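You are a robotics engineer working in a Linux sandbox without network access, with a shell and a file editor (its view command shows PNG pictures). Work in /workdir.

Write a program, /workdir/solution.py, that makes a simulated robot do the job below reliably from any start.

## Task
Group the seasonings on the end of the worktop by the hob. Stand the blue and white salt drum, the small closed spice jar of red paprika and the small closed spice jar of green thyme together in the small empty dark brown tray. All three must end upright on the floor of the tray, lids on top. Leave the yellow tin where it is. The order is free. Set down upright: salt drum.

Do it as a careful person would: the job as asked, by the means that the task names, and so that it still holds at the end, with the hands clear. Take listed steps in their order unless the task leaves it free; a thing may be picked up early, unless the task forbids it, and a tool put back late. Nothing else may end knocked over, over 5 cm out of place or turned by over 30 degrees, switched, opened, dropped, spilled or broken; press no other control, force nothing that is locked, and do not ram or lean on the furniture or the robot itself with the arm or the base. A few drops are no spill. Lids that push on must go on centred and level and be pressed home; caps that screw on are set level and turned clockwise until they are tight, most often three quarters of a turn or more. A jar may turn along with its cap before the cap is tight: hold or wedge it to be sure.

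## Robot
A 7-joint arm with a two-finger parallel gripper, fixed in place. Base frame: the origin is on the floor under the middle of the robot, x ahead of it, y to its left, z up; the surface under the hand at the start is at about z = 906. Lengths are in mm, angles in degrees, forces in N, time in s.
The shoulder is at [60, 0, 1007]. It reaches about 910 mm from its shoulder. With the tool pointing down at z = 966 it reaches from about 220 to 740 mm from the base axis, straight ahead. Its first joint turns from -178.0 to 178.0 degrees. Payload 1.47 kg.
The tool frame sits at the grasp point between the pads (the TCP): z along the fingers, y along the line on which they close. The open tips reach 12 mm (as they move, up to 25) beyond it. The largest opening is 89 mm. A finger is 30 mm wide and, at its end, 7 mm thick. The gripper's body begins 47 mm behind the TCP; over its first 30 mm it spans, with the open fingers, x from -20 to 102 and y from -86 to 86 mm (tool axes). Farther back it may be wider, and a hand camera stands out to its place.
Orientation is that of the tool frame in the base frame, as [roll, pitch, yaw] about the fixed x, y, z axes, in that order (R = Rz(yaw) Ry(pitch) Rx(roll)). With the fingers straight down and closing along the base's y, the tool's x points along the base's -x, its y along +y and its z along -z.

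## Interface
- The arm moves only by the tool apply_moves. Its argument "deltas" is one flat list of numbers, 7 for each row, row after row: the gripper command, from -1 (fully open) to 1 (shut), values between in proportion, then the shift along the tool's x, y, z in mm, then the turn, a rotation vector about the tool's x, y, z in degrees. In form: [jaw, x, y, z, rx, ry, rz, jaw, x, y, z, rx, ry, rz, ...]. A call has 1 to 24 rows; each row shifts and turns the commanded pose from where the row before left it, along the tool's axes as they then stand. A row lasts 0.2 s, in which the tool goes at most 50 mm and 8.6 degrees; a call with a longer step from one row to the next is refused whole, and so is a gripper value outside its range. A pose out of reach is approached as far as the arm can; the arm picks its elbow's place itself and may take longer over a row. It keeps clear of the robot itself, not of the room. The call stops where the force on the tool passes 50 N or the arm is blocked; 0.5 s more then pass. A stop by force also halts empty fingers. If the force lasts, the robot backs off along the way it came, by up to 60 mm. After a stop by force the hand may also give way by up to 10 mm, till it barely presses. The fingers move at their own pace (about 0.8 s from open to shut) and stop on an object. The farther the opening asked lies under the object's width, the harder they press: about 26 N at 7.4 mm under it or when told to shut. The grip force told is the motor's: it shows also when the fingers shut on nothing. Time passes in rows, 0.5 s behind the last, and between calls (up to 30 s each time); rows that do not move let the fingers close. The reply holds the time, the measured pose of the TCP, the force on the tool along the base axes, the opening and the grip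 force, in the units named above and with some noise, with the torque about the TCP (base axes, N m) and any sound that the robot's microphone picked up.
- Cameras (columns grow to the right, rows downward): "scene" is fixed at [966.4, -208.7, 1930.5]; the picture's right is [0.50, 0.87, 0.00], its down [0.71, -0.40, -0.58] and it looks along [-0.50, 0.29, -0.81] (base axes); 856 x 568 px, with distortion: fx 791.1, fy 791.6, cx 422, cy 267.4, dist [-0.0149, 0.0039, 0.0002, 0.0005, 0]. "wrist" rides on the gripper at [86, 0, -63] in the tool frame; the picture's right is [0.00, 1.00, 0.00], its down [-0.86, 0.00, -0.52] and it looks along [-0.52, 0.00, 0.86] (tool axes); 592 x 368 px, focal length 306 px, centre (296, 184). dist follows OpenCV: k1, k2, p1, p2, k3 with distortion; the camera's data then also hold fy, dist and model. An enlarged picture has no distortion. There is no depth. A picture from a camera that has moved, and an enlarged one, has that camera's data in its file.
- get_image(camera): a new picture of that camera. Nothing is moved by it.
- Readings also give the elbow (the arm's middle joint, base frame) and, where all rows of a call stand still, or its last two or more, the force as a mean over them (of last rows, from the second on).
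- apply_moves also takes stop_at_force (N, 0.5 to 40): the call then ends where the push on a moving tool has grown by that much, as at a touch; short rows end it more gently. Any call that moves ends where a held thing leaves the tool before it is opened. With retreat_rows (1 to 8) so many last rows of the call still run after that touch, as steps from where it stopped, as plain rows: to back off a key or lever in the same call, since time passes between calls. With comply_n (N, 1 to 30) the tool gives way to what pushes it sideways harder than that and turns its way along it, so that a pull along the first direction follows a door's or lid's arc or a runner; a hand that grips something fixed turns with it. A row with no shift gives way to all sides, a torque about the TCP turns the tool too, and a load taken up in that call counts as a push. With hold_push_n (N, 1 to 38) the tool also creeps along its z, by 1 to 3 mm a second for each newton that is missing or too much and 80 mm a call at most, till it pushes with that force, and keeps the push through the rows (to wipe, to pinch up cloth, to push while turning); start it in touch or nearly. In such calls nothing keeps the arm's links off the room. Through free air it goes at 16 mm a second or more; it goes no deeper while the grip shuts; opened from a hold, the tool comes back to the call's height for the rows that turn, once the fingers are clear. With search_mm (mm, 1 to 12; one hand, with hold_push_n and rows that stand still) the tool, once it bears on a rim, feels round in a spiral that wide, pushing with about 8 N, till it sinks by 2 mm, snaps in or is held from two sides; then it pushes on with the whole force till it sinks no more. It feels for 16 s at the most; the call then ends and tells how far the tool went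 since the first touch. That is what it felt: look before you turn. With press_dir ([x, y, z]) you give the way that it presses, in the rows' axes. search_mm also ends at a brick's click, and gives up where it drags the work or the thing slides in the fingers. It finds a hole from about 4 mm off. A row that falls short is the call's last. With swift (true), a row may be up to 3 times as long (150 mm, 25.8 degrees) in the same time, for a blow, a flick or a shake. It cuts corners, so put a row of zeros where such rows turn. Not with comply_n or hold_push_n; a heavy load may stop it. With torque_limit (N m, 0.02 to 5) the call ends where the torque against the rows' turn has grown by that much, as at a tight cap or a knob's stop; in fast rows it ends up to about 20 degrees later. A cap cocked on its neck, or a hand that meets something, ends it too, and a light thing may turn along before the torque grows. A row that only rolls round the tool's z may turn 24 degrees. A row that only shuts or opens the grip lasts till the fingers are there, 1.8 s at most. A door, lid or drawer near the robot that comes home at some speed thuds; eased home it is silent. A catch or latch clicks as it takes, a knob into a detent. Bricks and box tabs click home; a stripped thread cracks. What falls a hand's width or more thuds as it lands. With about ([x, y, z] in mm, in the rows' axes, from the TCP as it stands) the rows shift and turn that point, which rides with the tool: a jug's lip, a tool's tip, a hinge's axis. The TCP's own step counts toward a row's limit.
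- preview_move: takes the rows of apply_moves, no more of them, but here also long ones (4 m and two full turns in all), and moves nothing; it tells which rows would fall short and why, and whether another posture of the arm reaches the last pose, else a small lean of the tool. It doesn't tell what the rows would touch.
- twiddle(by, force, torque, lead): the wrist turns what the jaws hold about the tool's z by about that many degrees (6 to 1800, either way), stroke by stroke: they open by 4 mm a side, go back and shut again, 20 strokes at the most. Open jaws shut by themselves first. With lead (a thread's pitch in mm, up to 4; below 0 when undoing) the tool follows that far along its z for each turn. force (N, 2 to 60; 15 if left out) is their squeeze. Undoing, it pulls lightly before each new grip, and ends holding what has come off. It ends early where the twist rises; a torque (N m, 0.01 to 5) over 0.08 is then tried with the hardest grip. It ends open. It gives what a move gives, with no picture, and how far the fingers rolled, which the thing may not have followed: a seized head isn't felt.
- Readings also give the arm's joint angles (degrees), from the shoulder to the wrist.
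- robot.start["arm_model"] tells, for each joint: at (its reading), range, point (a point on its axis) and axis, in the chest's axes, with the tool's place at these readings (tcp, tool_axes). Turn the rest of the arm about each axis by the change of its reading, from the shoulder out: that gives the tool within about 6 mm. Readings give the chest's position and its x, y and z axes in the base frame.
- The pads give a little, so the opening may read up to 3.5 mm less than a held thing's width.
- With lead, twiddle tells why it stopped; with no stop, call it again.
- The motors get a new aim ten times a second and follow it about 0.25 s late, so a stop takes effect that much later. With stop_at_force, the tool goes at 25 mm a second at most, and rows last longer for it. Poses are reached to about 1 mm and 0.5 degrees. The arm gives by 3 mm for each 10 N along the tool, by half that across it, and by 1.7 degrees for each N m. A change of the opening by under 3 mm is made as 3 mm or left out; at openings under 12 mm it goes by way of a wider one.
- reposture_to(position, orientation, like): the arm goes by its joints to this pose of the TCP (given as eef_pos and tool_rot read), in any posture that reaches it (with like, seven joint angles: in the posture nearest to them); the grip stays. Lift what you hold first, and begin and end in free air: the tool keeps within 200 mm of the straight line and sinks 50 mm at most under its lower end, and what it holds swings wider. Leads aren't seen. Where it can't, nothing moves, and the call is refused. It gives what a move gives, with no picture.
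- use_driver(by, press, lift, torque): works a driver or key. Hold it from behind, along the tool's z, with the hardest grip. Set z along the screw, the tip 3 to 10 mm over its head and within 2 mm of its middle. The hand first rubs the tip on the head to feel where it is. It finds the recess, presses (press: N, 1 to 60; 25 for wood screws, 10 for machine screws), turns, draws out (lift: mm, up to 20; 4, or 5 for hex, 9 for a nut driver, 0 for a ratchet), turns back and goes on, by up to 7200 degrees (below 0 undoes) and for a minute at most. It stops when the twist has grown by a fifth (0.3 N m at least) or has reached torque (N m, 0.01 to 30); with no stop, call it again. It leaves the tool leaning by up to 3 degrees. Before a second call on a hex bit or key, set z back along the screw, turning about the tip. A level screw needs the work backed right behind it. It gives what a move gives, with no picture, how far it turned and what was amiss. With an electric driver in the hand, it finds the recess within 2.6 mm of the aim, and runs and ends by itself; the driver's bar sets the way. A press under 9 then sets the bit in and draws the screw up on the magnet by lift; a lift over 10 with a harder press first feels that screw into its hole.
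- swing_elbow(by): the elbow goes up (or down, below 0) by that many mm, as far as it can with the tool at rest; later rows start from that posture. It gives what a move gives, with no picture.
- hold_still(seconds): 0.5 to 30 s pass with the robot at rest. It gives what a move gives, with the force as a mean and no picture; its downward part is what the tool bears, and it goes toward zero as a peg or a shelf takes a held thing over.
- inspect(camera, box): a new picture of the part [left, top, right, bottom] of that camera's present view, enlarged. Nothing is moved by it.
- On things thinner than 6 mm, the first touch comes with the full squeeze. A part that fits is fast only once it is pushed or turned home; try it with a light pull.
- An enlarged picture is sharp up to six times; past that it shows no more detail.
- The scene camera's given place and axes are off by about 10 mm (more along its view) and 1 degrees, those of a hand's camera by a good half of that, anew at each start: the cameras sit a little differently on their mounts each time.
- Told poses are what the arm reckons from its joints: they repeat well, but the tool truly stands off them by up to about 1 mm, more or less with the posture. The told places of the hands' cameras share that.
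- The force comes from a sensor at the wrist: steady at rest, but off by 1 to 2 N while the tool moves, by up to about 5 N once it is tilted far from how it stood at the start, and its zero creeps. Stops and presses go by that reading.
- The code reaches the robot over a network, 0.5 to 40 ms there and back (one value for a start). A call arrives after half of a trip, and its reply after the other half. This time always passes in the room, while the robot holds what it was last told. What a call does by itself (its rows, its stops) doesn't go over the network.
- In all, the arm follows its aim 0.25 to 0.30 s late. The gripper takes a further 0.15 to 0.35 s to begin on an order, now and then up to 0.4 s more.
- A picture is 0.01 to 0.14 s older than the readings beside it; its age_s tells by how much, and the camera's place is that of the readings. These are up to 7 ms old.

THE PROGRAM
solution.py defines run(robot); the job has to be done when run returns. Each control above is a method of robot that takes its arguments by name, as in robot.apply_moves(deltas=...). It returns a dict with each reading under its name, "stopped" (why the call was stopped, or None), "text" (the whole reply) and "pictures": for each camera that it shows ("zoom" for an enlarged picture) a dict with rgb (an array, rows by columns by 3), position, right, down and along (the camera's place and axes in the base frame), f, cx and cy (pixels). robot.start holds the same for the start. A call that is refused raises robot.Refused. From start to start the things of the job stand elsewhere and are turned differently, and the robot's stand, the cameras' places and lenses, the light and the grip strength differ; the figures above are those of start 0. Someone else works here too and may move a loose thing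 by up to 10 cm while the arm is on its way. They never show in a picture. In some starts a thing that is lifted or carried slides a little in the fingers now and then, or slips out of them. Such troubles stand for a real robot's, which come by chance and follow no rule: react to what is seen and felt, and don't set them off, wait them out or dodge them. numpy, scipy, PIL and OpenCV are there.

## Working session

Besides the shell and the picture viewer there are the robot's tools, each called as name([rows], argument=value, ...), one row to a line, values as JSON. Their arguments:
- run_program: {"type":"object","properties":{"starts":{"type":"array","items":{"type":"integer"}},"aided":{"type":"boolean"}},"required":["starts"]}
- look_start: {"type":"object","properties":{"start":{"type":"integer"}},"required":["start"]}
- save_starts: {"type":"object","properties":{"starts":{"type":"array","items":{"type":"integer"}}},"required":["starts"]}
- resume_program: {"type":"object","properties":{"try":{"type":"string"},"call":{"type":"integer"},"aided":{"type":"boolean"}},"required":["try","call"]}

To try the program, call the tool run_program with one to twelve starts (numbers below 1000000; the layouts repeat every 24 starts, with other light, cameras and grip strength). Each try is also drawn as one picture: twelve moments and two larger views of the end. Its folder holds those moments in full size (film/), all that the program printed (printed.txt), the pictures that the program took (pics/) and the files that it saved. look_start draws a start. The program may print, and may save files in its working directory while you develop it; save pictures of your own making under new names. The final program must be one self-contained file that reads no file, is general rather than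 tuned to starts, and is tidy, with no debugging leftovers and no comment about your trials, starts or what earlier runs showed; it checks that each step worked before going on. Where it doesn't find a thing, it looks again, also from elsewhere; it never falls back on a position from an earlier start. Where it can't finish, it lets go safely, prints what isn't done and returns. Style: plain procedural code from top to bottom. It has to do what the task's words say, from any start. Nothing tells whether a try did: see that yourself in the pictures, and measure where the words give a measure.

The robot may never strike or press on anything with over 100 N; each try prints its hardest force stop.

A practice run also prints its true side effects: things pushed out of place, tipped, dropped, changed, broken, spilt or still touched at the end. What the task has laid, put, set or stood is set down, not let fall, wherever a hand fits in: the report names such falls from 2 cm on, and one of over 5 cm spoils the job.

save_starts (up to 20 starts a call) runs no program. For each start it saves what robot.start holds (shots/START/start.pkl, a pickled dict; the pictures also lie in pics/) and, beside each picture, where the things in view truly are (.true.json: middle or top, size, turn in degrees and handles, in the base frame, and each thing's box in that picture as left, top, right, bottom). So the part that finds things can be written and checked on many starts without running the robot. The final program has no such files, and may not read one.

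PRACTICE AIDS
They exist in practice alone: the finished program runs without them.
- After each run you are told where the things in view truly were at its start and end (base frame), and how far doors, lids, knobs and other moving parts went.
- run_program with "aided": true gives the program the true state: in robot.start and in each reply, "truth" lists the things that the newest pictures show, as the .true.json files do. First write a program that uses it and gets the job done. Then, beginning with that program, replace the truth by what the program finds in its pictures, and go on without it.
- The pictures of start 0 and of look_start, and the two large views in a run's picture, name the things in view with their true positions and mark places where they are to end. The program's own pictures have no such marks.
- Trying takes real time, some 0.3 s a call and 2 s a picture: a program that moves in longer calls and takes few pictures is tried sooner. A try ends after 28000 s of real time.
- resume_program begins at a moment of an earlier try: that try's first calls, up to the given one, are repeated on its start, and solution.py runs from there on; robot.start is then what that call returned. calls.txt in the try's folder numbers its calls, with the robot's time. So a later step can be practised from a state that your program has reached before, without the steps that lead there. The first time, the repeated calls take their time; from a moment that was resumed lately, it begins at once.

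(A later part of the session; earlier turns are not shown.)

View /workdir/tmp/a.png

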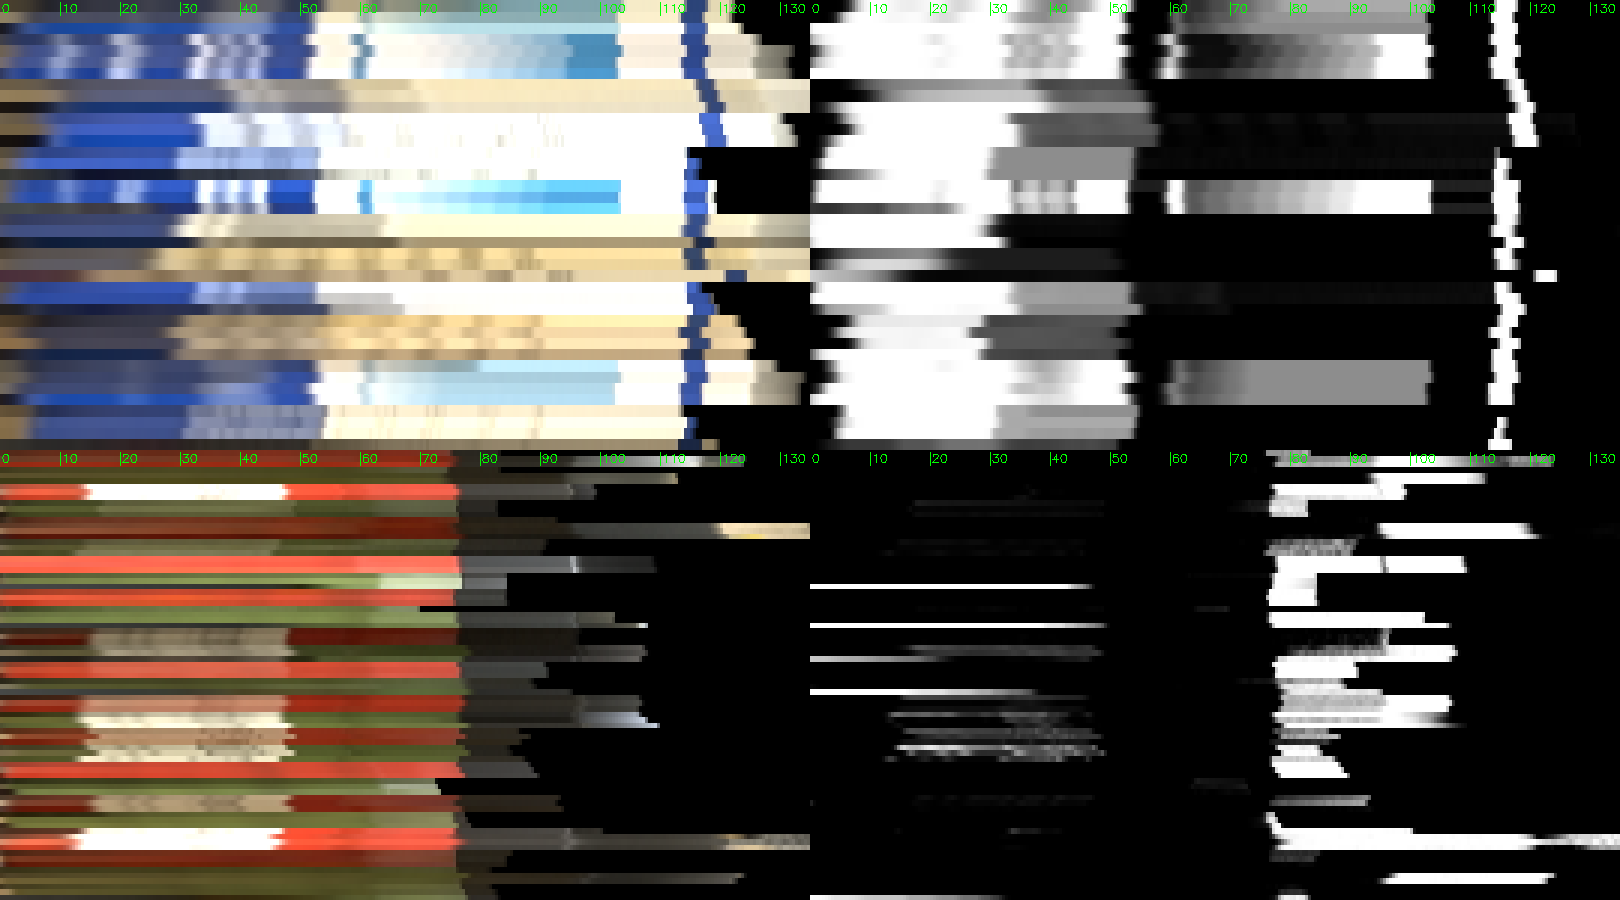

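```bash
cd /workdir && ls && cat parts/a_head.py && cat parts/b_plan.py
```

```text
col.py
data.py
dev.py
kit.py
mont.py
parts
parts_v1
pics
rect.py
runs
shots
showlog.py
solution.py
start0
summ.py
summ2.py
t1.py
t10.py
t11.py
t12.py
t12b.py
t13.py
t14.py
t2.py
t3.py
t4.py
t5.py
t6.py
t7.py
t8.py
t9.py
tmp
tri.py
tri2.py
"""Stand the salt drum, the paprika jar and the thyme jar in the small brown tray.

Lengths are in mm, angles in degrees, all in the base frame unless said otherwise.
A tool pose is [x, y, z, heading, pitch]: the fingers close along a level line, the camera is on the
heading's side, and the fingers swing from straight down toward the heading by the pitch.
A thing's pose is [x, y, z, heading, tilt]: its middle, and the lean of its lid toward the heading.
The tray's pose is [x, y, heading of its long side].
Worktop coordinates (u, v) start at the front corner of its end: u runs to the wall, v to the hob.
"""
import itertools

import cv2
import numpy as np
from scipy.optimize import least_squares, minimize
from scipy.spatial.transform import Rotation

TOP = 900.0
SIZES = {'paprika': (20, 95), 'thyme': (20, 95), 'salt': (35, 125), 'tin': (41, 150), 'tub': (43, 62)}
WANTED = ('paprika', 'thyme', 'salt')
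JARS = ('paprika', 'thyme')
CAP_RADIUS, CAP_HEIGHT = 17.6, 19.0
TRAY_HALF = np.array([75.0, 55.0])
TRAY_WALL, TRAY_FLOOR, TRAY_HEIGHT, TRAY_CORNER = 3.0, 4.0, 25.0, 18.0

# For each thing: the height of its lower part, the colours above that and the colours below.
COLOURS = {
    'salt': (32, {'white': 1, 'blue': 1}, {'blue': 1, 'white': 0.2}),
    'tin': (135, {'white': 1}, {'yellow': 1, 'white': 0.3}),
    'tub': (54, {'white': 1}, {'white': 1}),
    'paprika': (66, {'grey': 1}, {'red': 1, 'white': 0.3}),
    'thyme': (66, {'grey': 1}, {'green': 1, 'white': 0.3}),
    'tray': (0, {'dark': 1}, {'any': 1, 'dark': -0.8}),
}
WORKTOP_TINT = np.array([0.14, 0.32, 4.7])

# The fixed room as boxes (u, v, z from and to), with a margin.
ROOM = np.array([
    [[0, 900], [0, 2000], [0, TOP - 3]],        # worktop
    [[30, 540], [369, 950], [0, 907]],          # hob
    [[82, 445], [383, 430], [0, 936]],          # knobs
    [[45, 520], [440, 950], [0, 955]],          # pan supports
    [[90, 230], [445, 615], [0, 1150]],         # coffee pot
    [[664, 900], [-900, 2000], [0, 2500]],      # wall
    [[330, 900], [-235, 200], [1400, 2500]],    # wall cupboard
    [[205, 900], [200, 2000], [1550, 2500]],    # headroom over the hob
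    [[355, 900], [-900, -115], [0, 2500]],      # things that stand and hang beyond the end
], float)

# Zones (u, v from and to) that tell the worktop from above, with weights for tan, dark and thin yellow.
WORKTOP_ZONES = [
    ((20, 670, 0, 370), (1, -0.2, 0)),          # the free end
    ((30, 540, 370, 950), (-1, 0.6, 0)),        # hob
    ((540, 670, 370, 950), (0.5, -0.5, 0)),     # behind the hob
    ((0, 20, 0, 380), (0, 0, 40)),              # strip on the front edge
    ((-110, 0, -110, 950), (-1, 0, -2)),      # in front
    ((0, 670, -110, 0), (-1, 0, -2)),         # beyond the end
    ((670, 770, -110, 950), (-0.7, -0.3, 0)),   # wall
]
WORKTOP_EDGES = np.array([
    [[30, -1, 0], [650, -1, 0]], [[0, 10, 0], [0, 600, 0]], [[670, 10, 0], [670, 600, 0]],
    [[40, 370, 5], [530, 370, 5]], [[31, 380, 5], [31, 600, 5]],
], float)

SHOULDER = np.array([60.0, 0.0, 1007.0])
UPPER_ARM, FOREARM, WRIST_OFFSET, HAND_LENGTH = 297.6, 351.2, 76.0, 247.0
FULL_OPENING = 89.0
CAMERA_PLACE = np.array([86.0, 0.0, -63.0])
MOUNT_SPREAD = np.array([5, 5, 9, 0.5, 0.5, 0.5])
UP = np.array([0.0, 0.0, 1.0])
CARRY_HEIGHT = 42.0
APPROACH = 85.0


class Trouble(Exception):
    """A step did not work out."""


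# ---------------------------------------------------------------- geometry

def unit(v):
    return v / np.maximum(np.linalg.norm(v, axis=-1, keepdims=True), 1e-9)


def dot(a, b):
    return np.einsum('...i,...i->...', a, b)


def wrap(angle):
    return (angle + 180.0) % 360.0 - 180.0


def ramp(x, zero, one):
    return np.clip((x - zero) / (one - zero), 0, 1)


def grid(*ranges):
    return np.stack(np.meshgrid(*ranges, indexing='ij'), -1).reshape(-1, len(ranges)).astype(float)


def turned(xy, angle):
    c, s = np.cos(np.radians(angle)), np.sin(np.radians(angle))
    return np.stack([c * xy[..., 0] - s * xy[..., 1], s * xy[..., 0] + c * xy[..., 1]], -1)


def to_frame(frame, points):
    return turned(points[..., :2] - frame[..., :2], -frame[..., 3])


def from_frame(frame, points):
    return turned(points[..., :2], frame[..., 3]) + frame[..., :2]


def tool_axes(pose):
    """Rotation matrices whose columns are the tool's x, y and z."""
    h, p = np.radians(pose[..., 3]), np.radians(pose[..., 4])
    x = np.stack([np.cos(p) * np.cos(h), np.cos(p) * np.sin(h), np.sin(p)], -1)
    z = np.stack([np.sin(p) * np.cos(h), np.sin(p) * np.sin(h), -np.cos(p)], -1)
    return np.stack([x, np.cross(z, x), z], -1)


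def lid_direction(pose):
    h, t = np.radians(pose[..., 3]), np.radians(pose[..., 4])
    return np.stack([np.sin(t) * np.cos(h), np.sin(t) * np.sin(h), np.cos(t)], -1)


def body_axes(pose):
    """Rotation matrices whose columns are a thing's own x, y and z; z points to its lid."""
    z = lid_direction(pose)
    y = tool_axes(pose)[..., 1] * -1
    return np.stack([np.cross(y, z), y, z], -1)


def placed(pose, local):
    """Base coordinates of points (M, 3) that are given in a thing's own axes."""
    return pose[..., None, :3] + local @ np.swapaxes(body_axes(pose), -1, -2)


def shifted(pose, by):
    out = np.array(pose, float)
    out[..., :3] += by
    return out


def backed_off(pose, distance):
    return shifted(pose, -distance * tool_axes(pose)[..., 2])


def bearing(points):
    return np.degrees(np.arctan2(points[..., 1] - SHOULDER[1], points[..., 0] - SHOULDER[0]))


def unwound(pose):
    """The same pose, with its heading within half a turn of the arm's own bearing."""
    out = np.array(pose, float)
    out[..., 3] = bearing(out) + wrap(out[..., 3] - bearing(out))
    return out


def held_pose(tool, grip):
    """Pose of a held thing. A grip is its middle in the tool frame and the pitch that sets it upright."""
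    middle = tool[..., :3] + np.einsum('...ij,...j->...i', tool_axes(tool), grip[..., :3])
    return np.concatenate([middle, tool[..., 3:4], grip[..., 3:] - tool[..., 4:]], -1)


def holding_pose(middle, heading, pitch, grip):
    """Tool pose that has a held thing's middle at the given place."""
    pose = np.zeros(np.shape(heading) + (5,))
    pose[..., 3], pose[..., 4] = heading, pitch
    pose[..., :3] = middle - np.einsum('...ij,...j->...i', tool_axes(pose), grip[..., :3])
    return unwound(pose)


def box_distance(excess):
    """Signed distance to a box, from how far a point lies beyond each pair of its faces."""
    return np.linalg.norm(np.maximum(excess, 0), axis=-1) + np.minimum(excess.max(-1), 0)


def thing_distance(name, pose, points):
    radius, height = SIZES[name]
    d = points - pose[..., :3]
    along = dot(d, lid_direction(pose))
    across = np.sqrt(np.maximum(dot(d, d) - along ** 2, 0))
    return box_distance(np.stack([across - radius, np.abs(along) - height / 2], -1))


def thing_surface(name):
    """Points on the side of a thing, in its own axes."""
    radius, height = SIZES[name]
    angle, level = grid(np.arange(0, 360, 22.5), [-0.5, -0.2, 0.15, 0.5]).T
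    return np.c_[turned(np.array([radius, 0.0]), angle), level * height]


def rim_distance(local):
    """Signed distance to the tray's outer edge, in the tray's own frame."""
    return box_distance(np.abs(local) - TRAY_HALF + TRAY_CORNER) - TRAY_CORNER


# ---------------------------------------------------------------- the arm and what it may touch

def arm_posture(poses):
    """Elbow, wrist, forearm direction and reachability of tool poses, with the elbow up."""
    axes = tool_axes(poses)
    x, z = axes[..., 0], axes[..., 2]
    hub = poses[..., :3] - HAND_LENGTH * z
    fore = unit(poses[..., :3] - SHOULDER) * [1, 1, 0]
    wrist = hub
    for _ in range(8):
        side = unit(fore - dot(fore, z)[..., None] * z)
        before, wrist = wrist, hub - WRIST_OFFSET * side
        span = np.linalg.norm(wrist - SHOULDER, axis=-1)
        out = unit((wrist - SHOULDER) * [1, 1, 0])
        rise = np.arcsin((wrist[..., 2] - SHOULDER[2]) / span) + np.arccos(
            np.clip((UPPER_ARM ** 2 + span ** 2 - FOREARM ** 2) / (2 * UPPER_ARM * span), -1, 1))
        elbow = SHOULDER + UPPER_ARM * (np.cos(rise)[..., None] * out + np.sin(rise)[..., None] * UP)
        slope = np.arctan2((wrist - elbow)[..., 2], dot(wrist - elbow, out)) - np.radians(12.75)
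        fore = np.cos(slope)[..., None] * out + np.sin(slope)[..., None] * UP
    bend = np.degrees(np.arccos(np.clip(dot(fore, z), -1, 1)))
    roll = np.degrees(np.arccos(np.clip(dot(side, x), -1, 1)))
    twist = dot(unit(np.cross(fore, z)), np.cross(UP, out))
    fine = (span < 630) & (dot(wrist - SHOULDER, out) > 170) & (bend > 25) & (bend < 160)
    fine &= (roll < 160) & (twist > 0.1) & (np.linalg.norm(wrist - before, axis=-1) < 3)
    return elbow, wrist, fore, fine


def finger_reach(opening):
    """How far the finger tips stand beyond the TCP; they swing on links of 55 mm."""
    return np.sqrt(55.0 ** 2 - (opening / 2 - 9) ** 2) - 30


def hand_balls(opening):
    """Balls [x, y, z, radius] in the tool frame that cover the hand: the pads, and all the rest."""
    tip, half = finger_reach(opening), opening / 2
    pads = [(x * (15.5 - r), s * (half + r), tip - back, r)
            for s in (-1, 1) for x in (-1, 0, 1) for back, r in ((3, 4), (11, 4), (22, 7), (33, 7))]
    rest = [(86, 0, -65, 22), (62, 0, -98, 12), (-45, 0, -105, 27), (0, 0, -86, 22),
            (0, 0, -160, 46), (0, 0, -200, 46), (0, 0, -242, 52)]
    for s in (-1, 1):
        rest += [(x, s * (half + 12), tip - 45, 10) for x in (-6, 6)]
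        rest += [(0, s * (half + 25), tip - 60, 14), (0, s * (half + 28), tip - 80, 15),
                 (0, s * (half / 2 + 16), tip / 2 - 61, 10), (0, s * 32, -86, 22),
                 (0, s * 22, -118, 34), (0, s * 50, -168, 16)]
    return np.array(pads, float), np.array(rest, float)


def thing_balls(name, poses):
    """Points (N, M, 3) on the surface of a thing."""
    radius, height = SIZES[name]
    angle, level = grid(np.radians(np.arange(0, 360, 22.5)), [-0.5, -0.2, 0.15, 0.5]).T
    local = np.column_stack([radius * np.cos(angle), radius * np.sin(angle), -level * height])
    return poses[:, None, :3] + local @ tool_axes(poses * [1, 1, 1, 1, -1]).transpose(0, 2, 1)


def free_space(world, points, skip=None):
    """Distance from points to the room, the tray's wall and all things but the one skipped."""
    local = np.concatenate([to_frame(world['worktop'], points), points[..., 2:]], -1)
    gap = np.full(points.shape[:-1], np.inf)
    for box in ROOM:
        gap = np.minimum(gap, box_distance(np.abs(local - box.mean(1)) - np.ptp(box, axis=1) / 2))
    for name, pose in world['things'].items():
        if name != skip:
            gap = np.minimum(gap, thing_distance(name, pose, points))
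    if world['tray'] is not None:
        wall = np.abs(rim_distance(to_frame(world['tray'], points)) + TRAY_WALL / 2) - TRAY_WALL / 2
        gap = np.minimum(gap, box_distance(np.stack([wall, points[..., 2] - TOP - TRAY_HEIGHT], -1)))
    return gap


def clearance(world, poses, opening, skip=None, grip=None):
    """Least gap round the arm (and the skipped thing, if it is held); -99 where out of reach."""
    elbow, wrist, fore, fine = arm_posture(poses)
    gap = np.full(len(poses), -99.0)
    poses, elbow, wrist, fore = poses[fine], elbow[fine], wrist[fine], fore[fine]
    balls = np.vstack(hand_balls(opening))
    hand = poses[:, None, :3] + balls[:, :3] @ tool_axes(poses).transpose(0, 2, 1)
    hinge = unit(np.cross(fore, tool_axes(poses)[..., 2]))
    arm = [wrist + 40 * hinge, wrist - 40 * hinge] + [wrist + (elbow - wrist) * k for k in (0.25, 0.5, 0.75)]
    points = np.concatenate([hand, np.stack(arm, 1)], 1)
    radii = np.r_[balls[:, 3], 52, 52, 75, 75, 75]
    if grip is not None:
        load = thing_balls(skip, held_pose(poses, grip))
        points, radii = np.concatenate([points, load], 1), np.r_[radii, np.ones(load.shape[1])]
    gap[fine] = (free_space(world, points, skip) - radii).min(1)
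    return gap


def line_poses(a, b, step=12.0):
    count = int(max(np.linalg.norm(b[:3] - a[:3]), 2.5 * np.abs(b[3:] - a[3:]).max()) / step) + 2
    return np.linspace(a, b, count)


def find_route(world, start, goal, opening, skip=None, grip=None):
    """The cheapest clear chain of straight moves from start to goal, or None."""
    ends = np.array([start, goal])
    end_gaps = np.maximum(clearance(world, ends, opening, skip, grip), -5)

    def is_clear(a, b, margin):
        poses = line_poses(a, b)
        away = np.linalg.norm(poses[:, None, :3] - ends[:, :3], axis=-1)
        need = np.minimum(margin, (end_gaps - 1 + 0.15 * away).min(1))
        return np.all((clearance(world, poses, opening, skip, grip) >= need) | (away[:, 0] < 1))

    routes = [[start, goal]]
    for level in max(start[2], goal[2]) + np.array([0, 40, 75, 130, 180]):
        for share in (0, 1):
            a, b = np.r_[start[:2], level, start[3:]], np.r_[goal[:2], level, goal[3:]]
            routes.append([start, a, b, goal])
            routes.append([start, a, np.r_[(b, a)[share][:3], (a, b)[share][3:]], b, goal])
        for u, v, share in grid(np.arange(0, 520, 55), np.arange(-40, 410, 55), [0, 0.5, 1]):
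            via = np.r_[from_frame(world['worktop'], np.array([u, v])), level,
                        start[3:] + share * (goal[3:] - start[3:])]
            routes.append([start, via, goal])
            if grip is not None:
                routes.append([start, np.r_[start[:2], level, start[3:]], via,
                               np.r_[goal[:2], level, goal[3:]], goal])

    def cost(route):
        legs = np.diff(route, axis=0)
        rise = max(pose[2] for pose in route) - max(start[2], goal[2])
        return np.linalg.norm(legs[:, :3], axis=1).sum() + 10 * len(legs) + (grip is not None) * 8 * rise

    for margin, route in sorted(itertools.product((18, 9), routes), key=lambda m: cost(m[1]) - 25 * m[0]):
        corners = np.array(route[1:-1] or [goal])
        if clearance(world, corners, opening, skip, grip).min() >= min(margin, end_gaps.min() - 1):
            if all(is_clear(a, b, margin) for a, b in zip(route, route[1:])):
                return route[1:]
    return None


# ---------------------------------------------------------------- planning a transfer

def is_upright(pose):
    return abs(pose[4]) < 10


def tray_margin(world, name):
    """How far a thing's foot is inside the tray's wall."""
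    local = to_frame(world['tray'], world['things'][name])
    return -rim_distance(local) - TRAY_WALL - SIZES[name][0]


def stands_in_tray(world, name):
    return name in world['things'] and is_upright(world['things'][name]) and tray_margin(world, name) > -3


def tray_layouts(world, fixed):
    """Layouts (least gap, {name: xy}) of all three things in the tray, round those that stay put."""
    stay = {name: to_frame(world['tray'], world['things'][name]) for name in fixed}
    free = [name for name in WANTED if name not in stay]

    def gaps(x):
        spots = {**stay, **dict(zip(free, x.reshape(-1, 2)))}
        out = [-rim_distance(spots[name]) - TRAY_WALL - SIZES[name][0] for name in free]
        out += [np.linalg.norm(spots[a] - spots[b]) - SIZES[a][0] - SIZES[b][0]
                for a, b in itertools.combinations(WANTED, 2) if a in free or b in free]
        return np.array(out)

    layouts = []
    for end, side in itertools.product((-1, 1), (-1, 1)):
        usual = {'salt': (-26 * end, 0), 'paprika': (42 * end, 24 * side), 'thyme': (42 * end, -24 * side)}
        x0 = np.array([usual[name] for name in free], float).ravel()
        x = minimize(lambda x: np.exp(-gaps(x) / 2.5).sum() + 2e-5 * np.sum((x - x0) ** 2), x0).x
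        layouts.append((gaps(x).min(), dict(zip(free, from_frame(world['tray'], x.reshape(-1, 2))))))
    best = max(gap for gap, _ in layouts)
    return [layout for layout in layouts if layout[0] > best - 1]


def tray_spots(world, name):
    """Places in the tray for a thing's middle that leave room for the rest."""
    fixed = [other for other in WANTED if other != name and other in world['placed']]
    level = TOP + TRAY_FLOOR + SIZES[name][1] / 2
    spots = []
    for _, layout in tray_layouts(world, fixed):
        if all(np.linalg.norm(layout[name] - spot[:2]) > 3 for spot in spots):
            spots.append(np.r_[layout[name], level])
    return spots


def worktop_spots(world, name, near):
    """Free places on the worktop for a thing's middle, the nearest first."""
    radius, height = SIZES[name]
    xy = from_frame(world['worktop'], grid(np.arange(60, 480, 20), np.arange(55, 300, 20)))
    room = free_space(world, np.column_stack([xy, np.full(len(xy), TOP + 90)]), name)
    for other, pose in world['things'].items():
        if other != name:
            room = np.minimum(room, thing_distance(other, pose, np.column_stack([xy, np.full(len(xy), TOP + 20)])))
    if world['tray'] is not None:
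        room = np.minimum(room, rim_distance(to_frame(world['tray'], xy)) + 15)
    order = np.argsort(np.linalg.norm(xy - near[:2], axis=1) - 4 * np.minimum(room - radius, 50))
    return [np.r_[xy[i], TOP + height / 2] for i in order[:24:3] if room[i] > radius + 22]


def jaw_opening(name, play):
    return min(2 * (SIZES[name][0] + play), FULL_OPENING)


def gap_cost(gap):
    return np.where(gap > 2.5, 60 * np.exp(-gap / 5.0), np.inf)


def approach_gap(world, name, poses, opening):
    """Least gap while the open hand slides along its fingers to or from the given poses."""
    return np.min([clearance(world, backed_off(poses, back), opening, name)
                   for back in np.linspace(0, APPROACH, 6)], axis=0)


def raised(name, poses, grip):
    """The poses lifted till the held thing's lowest point is at carrying height."""
    radius, height = SIZES[name]
    thing = held_pose(poses, grip)
    tilt = np.radians(thing[..., 4])
    low = thing[..., 2] - np.abs(np.cos(tilt)) * height / 2 - np.abs(np.sin(tilt)) * radius
    return shifted(poses, np.maximum(TOP + CARRY_HEIGHT - low, 0)[..., None] * UP)


def set_down_options(world, name, grip, spots):
    """Tool poses that stand the held thing on one of the spots, and their costs."""
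    options = grid(np.arange(len(spots)), np.arange(0, 360, 10))
    poses = holding_pose(np.array(spots)[options[:, 0].astype(int)], options[:, 1], grip[3], grip)
    gap = np.minimum(approach_gap(world, name, poses, jaw_opening(name, 7)),
                     clearance(world, raised(name, poses, grip), jaw_opening(name, 0), name, grip))
    return poses, gap_cost(gap)


def grasp_options(world, name, grip):
    """Tool poses that take the thing with the given grip, and their costs."""
    thing = world['things'][name]
    if is_upright(thing):
        headings, pitches = np.arange(0.0, 360, 10), grip[3]
    else:
        headings, pitches = thing[3] + np.array([0, 180]), grip[3] + np.array([-1, 1]) * thing[4]
    poses = holding_pose(thing[:3], headings, pitches, grip)
    lifted = clearance(world, raised(name, poses, grip), jaw_opening(name, 0), name, grip)
    gap = np.minimum(approach_gap(world, name, poses, jaw_opening(name, 11)), lifted)
    gap = np.minimum(gap, clearance(world, poses, jaw_opening(name, 0), name))
    return poses, gap_cost(gap)


def possible_grips(name, upright):
    """Grips near the lid, with their costs: deep and straight ones are best."""
    height = SIZES[name][1]
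    pitches = (0, 12, 22, 32, 42, 52, -12, -22, -32) if upright else (30, 40, 50, 60, 70, -30, -40, -50, -60)
    for pitch, depth, aside in grid(pitches, (40, 30, 21, 12), (0,) if upright else (0, 8)):
        down = np.array([-np.sin(np.radians(pitch)), 0, np.cos(np.radians(pitch))])
        across = np.array([down[2], 0, -down[0]]) * np.sign(pitch)
        grip = np.r_[(height / 2 - depth) * down + aside * across, pitch]
        rest = hand_balls(jaw_opening(name, 0))[1]
        balls = rest[:, :3] @ tool_axes(np.zeros(5)).T
        if (thing_distance(name, held_pose(np.zeros(5), grip), balls) - rest[:, 3]).min() > 1:
            yield grip, 0.12 * abs(pitch) + 0.4 * (40 - depth) + 0.5 * aside


def plan_transfer(world, name, spots):
    """The best grasp, grip and set-down pose that take a thing to one of the spots, or None."""
    plans = []
    for grip, cost in possible_grips(name, is_upright(world['things'][name])):
        grasps, grasp_costs = grasp_options(world, name, grip)
        if not spots or np.isinf(grasp_costs).all():
            continue
        places, place_costs = set_down_options(world, name, grip, spots)
        total = cost + grasp_costs[:, None] + place_costs + 0.02 * np.abs(grasps[:, None, 3] - places[:, 3])
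        total += 0.01 * np.abs(grasps[:, None, 3] - world['pose'][3])
        total += 0.01 * np.linalg.norm(grasps[:, None, :2] - places[:, :2], axis=-1)
        i, j = np.unravel_index(total.argmin(), total.shape)
        if np.isfinite(total[i, j]):
            plans.append({'cost': total[i, j], 'grip': grip, 'grasp': grasps[i], 'place': places[j]})
    for plan in sorted(plans, key=lambda plan: plan['cost'])[:6]:
        ends = [raised(name, plan[key], plan['grip']) for key in ('grasp', 'place')]
        if find_route(world, *ends, jaw_opening(name, 0), name, plan['grip']):
            return plan
    return None
```

```bash
cd /workdir && cat parts/c_move.py && cat parts/d_see.py
```

```text
# ---------------------------------------------------------------- moving

def take_reading(world, reply):
    """Note the measured state of the arm."""
    axes = Rotation.from_euler('xyz', reply['tool_rot'], degrees=True).as_matrix()
    heading = np.degrees(np.arctan2(axes[0, 1], -axes[1, 1]))
    heading = world['pose'][3] + wrap(heading - world['pose'][3])
    pitch = np.degrees(np.arctan2(axes[2, 0], -axes[2, 2]))
    world.update(pose=np.r_[reply['eef_pos'], heading, pitch], axes=axes, reading=reply)


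def run_rows(robot, world, poses, **guard):
    """Send the tool through the poses, one in each row; returns why it stopped, or None."""
    place, axes = world['pose'][:3], world['axes']
    rows = []
    for pose in poses:
        turn = Rotation.from_matrix(axes.T @ tool_axes(pose)).as_rotvec(degrees=True)
        rows += [world['jaw'], *(axes.T @ (pose[:3] - place)), *turn]
        place, axes = pose[:3], tool_axes(pose)
    reply = robot.apply_moves(deltas=[float(value) for value in rows], **guard)
    world['pose'] = np.array(poses[-1])
    take_reading(world, reply)
    return reply['stopped']


def move(robot, world, goal, step=28.0, **guard):
    """Move in a straight line with a soft start and end, and check the arrival."""
    start = world['pose']
    count = max(np.linalg.norm(goal[:3] - start[:3]) / step, np.linalg.norm(goal[3:] - start[3:]) / 5)
    stops = np.linspace(start, goal, int(count / 21) + 2)
    rows = int(count / (len(stops) - 1)) + 2
    share = np.linspace(0, 1, rows + 1)[1:, None]
    for a, b in zip(stops, stops[1:]):
        stopped = run_rows(robot, world, [*(a + (b - a) * share ** 2 * (3 - 2 * share)), b], **guard)
        if stopped:
            raise Trouble(f'a move was stopped: {stopped}')
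    miss = world['pose'] - goal
    if np.linalg.norm(miss[:3]) > 10 or np.abs(miss[3:]).max() > 4:
        raise Trouble('a move fell short')


def settle(robot, world, goal):
    """Take out what is left of the error in the tool's place."""
    if np.linalg.norm(world['pose'][:3] - goal[:3]) > 0.9:
        move(robot, world, goal, 10.0)


def set_jaws(robot, world, opening):
    world['jaw'] = float(np.clip(1 - 2 * opening / FULL_OPENING, -1, 1))
    take_reading(world, robot.apply_moves(deltas=[world['jaw'], 0, 0, 0, 0, 0, 0]))


def raise_elbow(robot, world):
    """Bring the elbow back on top, where the plans expect it."""
    sunk = arm_posture(world['pose'])[0][2] - world['reading']['elbow'][2]
    if sunk > 10:
        take_reading(world, robot.swing_elbow(by=float(sunk)))


def travel(robot, world, goal):
    """Take the hand to a pose along a clear route."""
    name, grip = world['held'], world['grip']
    route = find_route(world, world['pose'], goal, world['reading']['width'], name, grip)
    if route is None:
        raise Trouble('there is no clear way for the hand')
    for pose in route:
        if np.abs(pose - world['pose']).max() > 1.5:
            move(robot, world, pose, 20.0 if name else 30.0)
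            raise_elbow(robot, world)
    settle(robot, world, goal)


def rise_from_start(robot, world):
    """Lift the hand over everything on the worktop and bring the wrist away from its limit."""
    pose = world['pose'].copy()
    pose[2] = max(pose[2], TOP + 325)
    move(robot, world, pose)
    spin = wrap(pose[3] - bearing(pose) + world['reading']['joint angles'][6]) - world['reading']['joint angles'][6]
    world['pose'][3] = bearing(pose) + spin
    out = pose[:2] - SHOULDER[:2]
    pose[:2] = SHOULDER[:2] + unit(out) * np.clip(np.linalg.norm(out), 300, 480)
    pose[3] = bearing(pose) + np.clip(spin, -140, 140)
    move(robot, world, pose)
    raise_elbow(robot, world)


# ---------------------------------------------------------------- pictures

def make_view(picture):
    """A picture with its camera's data."""
    return {'rgb': picture['rgb'].astype('f4'), 'eye': np.array(picture['position'], float),
            'axes': np.column_stack([picture[key] for key in ('right', 'down', 'along')]),
            'focal': picture['f'], 'centre': np.array([picture['cx'], picture['cy']]) - 0.5,
            'bend': picture.get('dist', [0])[0], 'mount': np.zeros(6), 'fingers': []}


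def project(view, points, mount=None):
    """Pixels of points. The mount is the camera's shift and turn from where it is said to be."""
    mount = view['mount'] if mount is None else mount
    local = (points - view['eye'] - view['axes'] @ mount[:3]) @ (view['axes'] @ cv2.Rodrigues(np.radians(mount[3:]))[0])
    xy = local[..., :2] / np.maximum(local[..., 2:], 1)
    if view['bend']:
        xy = xy * (1 + view['bend'] * np.minimum(dot(xy, xy), 2)[..., None])
    return view['centre'] + view['focal'] * xy


def sample(image, pixels):
    """Values of an image at pixels (N, M, 2); zero outside of it."""
    return cv2.remap(image, np.clip(pixels, -9, 9999).astype('f4'), None, cv2.INTER_LINEAR)


def finger_hulls(world):
    """Points round each finger, where the hand now is."""
    half, tip = world['reading']['width'] / 2, finger_reach(world['reading']['width'])
    finger = np.vstack([grid([-16, 16], [half - 1, half + 9], [tip + 1]),
                        grid([-16, 16], [half - 3, half + 22], [tip - 45])])
    return [world['pose'][:3] + (finger * [1, side, 1]) @ world['axes'].T for side in (-1, 1)]


def open_pixels(view, things):
    """Mask of the pixels that neither the fingers nor the given things cover."""
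    mask = np.ones(view['rgb'].shape[:2], 'u1')
    for hull in view['fingers'] + [placed(pose, thing_surface(name)) for name, pose in things.items()]:
        if ((hull - view['eye']) @ view['axes'][:, 2]).max() > 0:
            cv2.fillConvexPoly(mask, cv2.convexHull(np.clip(project(view, hull), -9000, 9000).astype('i4')), 0)
    return cv2.erode(mask, np.ones((7, 7)), borderValue=0).astype('f4')


def in_front(view, name, pose, things):
    """Those of the things that may hide the named one."""
    def distance(at):
        return np.linalg.norm((at[:3] - view['eye'])[:2])
    return {other: at for other, at in things.items()
            if other != name and other in SIZES and (name not in SIZES or distance(at) < distance(pose))}


def tints(rgb):
    """Logarithms of red over green, of green over blue and of brightness."""
    logs = np.log(np.concatenate([rgb, rgb.mean(-1, keepdims=True)], -1) + 8)
    return np.stack([logs[..., 0] - logs[..., 1], logs[..., 1] - logs[..., 2], logs[..., 3]], -1)


def worktop_tint(views, worktop=None):
    """The worktop's colour in a camera's pictures; it stands in for a white balance."""
    if worktop is None:
        seen = np.vstack([tints(view['rgb'][2::4, 2::4]).reshape(-1, 3) for view in views])
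    else:
        spots = placed(worktop, grid(np.arange(30, 650, 10), np.arange(10, 360, 10), [0]))[:, None]
        seen = np.vstack([tints(sample(view['rgb'], project(view, spots)))[:, 0] for view in views])
    red, yellow, light = seen.T
    tan = (red > 0.07) & (red < 0.32) & (yellow > 0.24 - 0.1 * (worktop is not None)) & (yellow < 0.62) & (light > 3.8)
    return np.median(seen[tan], axis=0) if tan.sum() > 50 else WORKTOP_TINT


def sort_colours(view, tint):
    """Give a view maps of how well each pixel fits each colour."""
    seen = tints(cv2.GaussianBlur(view['rgb'], (0, 0), 0.8)) - tint + WORKTOP_TINT * [1, 1, 0]
    red, yellow, light = np.moveaxis(seen.astype('f4'), -1, 0)
    lime = 0.4 * yellow - red
    dull = ramp(yellow, -0.15, -0.05) * ramp(red, 0.35, 0.22)
    view['colours'] = {
        'any': np.ones_like(light),
        'red': ramp(red, 0.24, 0.42),
        'green': ramp(lime, 0.05, 0.14) * ramp(yellow, 0.2, 0.33) * ramp(light, 0.3, 0.05),
        'yellow': ramp(lime, 0.04, 0.11) * ramp(yellow, 0.34, 0.48) * ramp(light, -0.25, 0.1),
        'blue': ramp(yellow, 0.03, -0.15),
        'white': ramp(light, 0.15, 0.5) * ramp(yellow, 0.42, 0.28),
        'grey': dull * ramp(yellow, 0.22, 0.13) * ramp(red, 0.1, 0.04) * ramp(light, 0.45, 0.15),
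        'dark': dull * ramp(yellow + 0.35 * light, 0.17, 0.03),
        'tan': ramp(yellow, 0.18, 0.3) * ramp(np.abs(lime), 0.12, 0.06) * ramp(light, -0.8, -0.5),
        'sheen': ramp(2 * lime + light, -0.1, 1.4) * ramp(yellow, 0.2, 0.35),
    }


# ---------------------------------------------------------------- finding things by their colours

def find_worktop(views):
    """The worktop's frame, and by how much it beats the best guess that is turned otherwise."""
    x, y = np.meshgrid(*[np.arange(-1500, 1500, 5.0)] * 2)
    total = 0
    for view in views:
        layers = np.dstack([view['colours'][key] for key in ('tan', 'dark', 'sheen', 'any')])
        pixels = project(view, np.dstack([x, y, np.full(x.shape, TOP)]))
        total = total + sample(layers * open_pixels(view, {})[..., None], pixels)
    plan = total[..., :3] / np.maximum(total[..., 3:], 1)
    plan[..., 2] = cv2.morphologyEx(plan[..., 2], cv2.MORPH_TOPHAT, np.ones((7, 7)))

    def best_place(angle, step, plan):
        u, v = np.meshgrid(*[np.arange(-1300, 1500, step)] * 2)
        pattern = np.zeros((int(1080 / step), int(900 / step), 3), 'f4')
        for corners, weights in WORKTOP_ZONES:
            u0, u1, v0, v1 = np.round((np.array(corners) + 120) / step).astype(int)
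            pattern[v0:v1, u0:u1] += weights
        seen = sample(plan, (turned(np.dstack([u, v]), angle) + 1500) / 5)
        score = cv2.matchTemplate(seen, pattern, cv2.TM_CCORR) * (step / 100) ** 2
        origin = np.dstack([u, v])[:score.shape[0], :score.shape[1]] + 120 - step / 2
        score[(np.linalg.norm(origin + [250, 200], axis=-1) > 950) | (origin < 0).all(-1)] = -np.inf
        return score.max(), angle, turned(origin.reshape(-1, 2)[score.argmax()], angle)

    blurred = cv2.GaussianBlur(plan, (0, 0), 1.0)
    guesses = sorted((best_place(angle, 10.0, blurred) for angle in range(0, 360, 3)), key=lambda g: -g[0])
    rival = next(guess for guess in guesses if abs(wrap(guess[1] - guesses[0][1])) > 20)
    _, angle, origin = max((best_place(guesses[0][1] + turn, 5.0, plan) for turn in range(-2, 3)), key=lambda g: g[0])
    return np.r_[origin, TOP, angle, 0], guesses[0][0] - rival[0]


def colour_parts(name):
    """A thing's two parts: points and their normals in its own axes, and the colours that they may have."""
    if name == 'tray':
        spots = grid(np.linspace(-1, 1, 7), np.linspace(-1, 1, 5))
        border = spots[np.abs(spots).max(1) == 1]
        parts = [np.c_[xy, np.full(len(xy), level)] for xy, level in
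                 ((spots * (TRAY_HALF - 8), TRAY_HEIGHT - 5), (border * (TRAY_HALF + 10), 10))]
        return [(points, 0 * points + UP, colours) for points, colours in zip(parts, COLOURS[name][1:])]
    (radius, height), (band, lid_colours, body_colours) = SIZES[name], COLOURS[name]
    top = CAP_RADIUS if name in JARS else radius
    out = np.c_[turned(np.array([1.0, 0]), np.arange(0, 360, 30)), np.zeros(12)]
    lid = np.vstack([out * (top - 2.5), out[::2] * top / 2]) + UP * height / 2
    upper = np.vstack([out * top + UP * (level - height / 2) for level in np.arange(height - 9, band + 8, -22)] or [out[:0]])
    body = np.vstack([out * radius + UP * (level - height / 2) for level in np.linspace(5, band, 4)])
    return [(np.vstack([lid, upper]), np.vstack([0 * lid + UP, unit(upper * [1, 1, 0])]), lid_colours),
            (body, unit(body * [1, 1, 0]), body_colours)]


def colour_match(views, masks, name, poses):
    """How well each pose shows a thing's colours, from 0 to 1."""
    match = 1
    for points, normals, colours in colour_parts(name):
        points, normals = placed(poses, points), normals @ np.swapaxes(body_axes(poses), -1, -2)
        hits, seen = 0.35 * 3, 3
        for view, mask in zip(views, masks):
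            fit = np.minimum(sum(share * view['colours'][key] for key, share in colours.items()), 1)
            values = sample(np.dstack([fit * mask, mask]), project(view, points))
            facing = np.maximum(dot(normals, unit(view['eye'] - points)), 0)
            hits, seen = hits + dot(facing, values[..., 0]), seen + dot(facing, values[..., 1])
        match = match * hits / seen
    return np.sqrt(match)


def best_match(views, masks, name, poses):
    """The best of the poses, improved on a finer grid, and its match."""
    match = np.concatenate([colour_match(views, masks, name, part) for part in np.array_split(poses, len(poses) // 4000 + 1)])
    pose = poses[match.argmax()]
    turns = [0] if name in SIZES and is_upright(pose) else np.arange(-12, 13, 3)
    poses = pose + grid(np.arange(-9, 10, 1.5), np.arange(-9, 10, 1.5), [0], turns, [0])
    match = colour_match(views, masks, name, poses)
    weights = np.exp((match - match.max()) / 0.01)
    return weights @ poses / weights.sum(), match.max()


def resting_poses(world, name, lying=False):
    """Poses all over the end of the worktop, the tray's floor included."""
    step, headings = (12, range(0, 180, 15)) if name == 'tray' else (12, range(0, 360, 20)) if lying else (8, [0])
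    edge = 45 if name == 'tray' else 0
    poses = grid(np.arange(edge, 660 - edge, step), np.arange(edge, 390 - 1.3 * edge, step), [TOP], headings, [90 * lying])
    poses[:, :2] = from_frame(world['worktop'], poses)
    if name != 'tray':
        poses[:, 2] += SIZES[name][0] if lying else SIZES[name][1] / 2
        if world['tray'] is not None:
            poses[:, 2] += TRAY_FLOOR * (rim_distance(to_frame(world['tray'], poses)) < 0)
    return poses


# ---------------------------------------------------------------- fitting outlines to edges

def cylinder_edges(radius, low, high, eye, ends):
    """Points and directions of the edges that a cylinder shows to an eye, in its own axes."""
    out = np.c_[turned(np.array([1.0, 0]), np.arange(0, 360, 12)), np.zeros(30)]
    faces = out @ eye > radius
    points, ways = [], []
    for level, shows, bevel in ((low, eye[2] < low, 1.3 * (radius > CAP_RADIUS)), (high, eye[2] > high, 0))[:ends]:
        points += list(((radius - bevel) * out + level * UP)[faces != shows])
        ways += list(np.cross(UP, out)[faces != shows])
    if np.hypot(*eye[:2]) > radius + 0.1 * abs(eye[2]):
        for side, level in grid([-1, 1], np.arange(low + 4, high, 10)):
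            angle = np.arctan2(eye[1], eye[0]) + side * np.arccos(radius / np.hypot(*eye[:2]))
            points.append([radius * np.cos(angle), radius * np.sin(angle), level])
            ways.append(UP)
    elif ends == 1:
        return [], []
    return points, ways


def model_edges(name, eye):
    """Points and directions of the edges that a thing, the tray or the worktop shows to an eye."""
    points, ways = [], []
    if name == 'worktop':
        for a, b in WORKTOP_EDGES:
            count = int(np.linalg.norm(b - a) / 25)
            points += list(np.linspace(a, b, count))
            ways += [unit(b - a)] * count
    elif name == 'tray':
        for angle, share in grid([0, 90, 180, 270], np.linspace(-0.95, 0.95, 12)):
            out = np.r_[turned(np.array([1.0, 0]), angle), 0]
            way = np.cross(UP, out)
            points.append(out * np.r_[TRAY_HALF - 1.8, 0] + share * way * np.r_[TRAY_HALF - TRAY_CORNER, 0] + TRAY_HEIGHT * UP)
            ways.append(way)
    else:
        radius, height = SIZES[name]
        points, ways = cylinder_edges(radius, -height / 2, height / 2 - 27 * (name in JARS), eye, 2 - (name in JARS))
        if name in JARS:
            cap = cylinder_edges(CAP_RADIUS, height / 2 - CAP_HEIGHT, height / 2, eye, 2)
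            points, ways = points + cap[0], ways + cap[1]
    return np.reshape(points, (-1, 3)), np.reshape(ways, (-1, 3))


def find_edges(view, name, pose, things, reach):
    """The model's points in sight, and for each the best edge within reach: pixel, normal and weight."""
    local, ways = model_edges(name, (view['eye'] - pose[:3]) @ body_axes(pose))
    points = placed(pose, local)
    pixels = project(view, points)
    shown = sample(open_pixels(view, in_front(view, name, pose, things)), np.vstack([pixels, [0, 0]])[:, None])[:-1, 0] > 0.99
    if not shown.any():
        return local[:0], pixels[:0], pixels[:0], np.zeros(0)
    local, ways, points, pixels = local[shown], ways[shown], points[shown], pixels[shown]
    along = unit(project(view, placed(pose, local + ways)) - pixels)
    normals = along[:, ::-1] * [1, -1]
    scale = view['focal'] / np.linalg.norm(points - view['eye'], axis=1, keepdims=True)
    span = np.clip(reach * scale, 1.5, 24)
    steps = np.arange(-np.ceil(span.max()) - 2, np.ceil(span.max()) + 2.1, 0.5)
    lines = pixels[:, None] + steps[:, None] * normals[:, None]
    colours = np.mean([sample(view['rgb'], lines + k * along[:, None]) for k in (-2, -1, 0, 1, 2)], axis=0)
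    change = (colours[:, 4:] - colours[:, :-4]) / ((colours[:, 4:] + colours[:, :-4]).mean(-1, keepdims=True) / 2 + 25)
    strength = np.hypot(change.mean(-1), 3 * change.std(-1))
    before, here, after, steps = strength[:, :-2], strength[:, 1:-1], strength[:, 2:], steps[3:-3]
    inside = sample(view['colours']['any'], lines)
    peaks = (here >= np.maximum(before, after)) & (np.abs(steps) <= span) & (inside[:, 6:] * inside[:, :-6] > 0.99)
    best = np.arange(len(local)), (peaks * np.sqrt(here) * np.exp(-0.5 * (steps / span) ** 2)).argmax(1)
    a, b, c = before[best], here[best], after[best]
    offset = steps[best[1]] + 0.25 * np.clip((c - a) / np.maximum(2 * b - a - c, 1e-6), -1, 1)
    return local, pixels + offset[:, None] * normals, normals / np.maximum(scale, 1), peaks[best] * ramp(b, 0.05, 0.3)


def freedoms(name, pose):
    """The ways in which the pose of a thing at rest may be wrong, each by a likely amount."""
    ways = np.diag([10.0, 10, 0, 6, 0])
    return ways[:2] if name in SIZES and is_upright(pose) else ways[[0, 1, 3]]


def fit_edges(views, poses, things, reaches, calibrate=False, ways=None):
    """Shift the poses, and the camera's mount if asked, till the outlines lie on the edges."""
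    first = dict(poses)
    ways = ways or {name: freedoms(name, pose) for name, pose in poses.items()}
    cuts = np.cumsum([len(ways[name]) for name in first])

    def unpack(x):
        *steps, mount = np.split(x, cuts)
        return {name: first[name] + step @ ways[name] for name, step in zip(first, steps)}, mount * MOUNT_SPREAD if calibrate else None

    def misses(x):
        now, mount = unpack(x)
        return np.concatenate([0.5 * x] + [weight * dot(project(view, placed(now[name], local), mount) - pixels, normals)
                                           for view, name, (local, pixels, normals, weight) in edges])

    x = np.r_[np.zeros(cuts[-1]), (views[0]['mount'] / MOUNT_SPREAD)[:6 * calibrate]]
    for reach in reaches:
        edges = [(view, name, find_edges(view, name, pose, {**things, **poses}, reach))
                 for view in views for name, pose in poses.items()]
        x = least_squares(misses, x, loss='cauchy', f_scale=reach / 4, max_nfev=10).x
        poses, mount = unpack(x)
        for view in views if calibrate else ():
            view['mount'] = mount
    return poses


def edge_support(views, name, pose, things):
    """How many points of an outline are in sight, and the share of them that lie on an edge."""
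    weights = np.concatenate([find_edges(view, name, pose, things, 1.6)[3] for view in views])
    return len(weights), weights.sum() / max(len(weights), 1)
```

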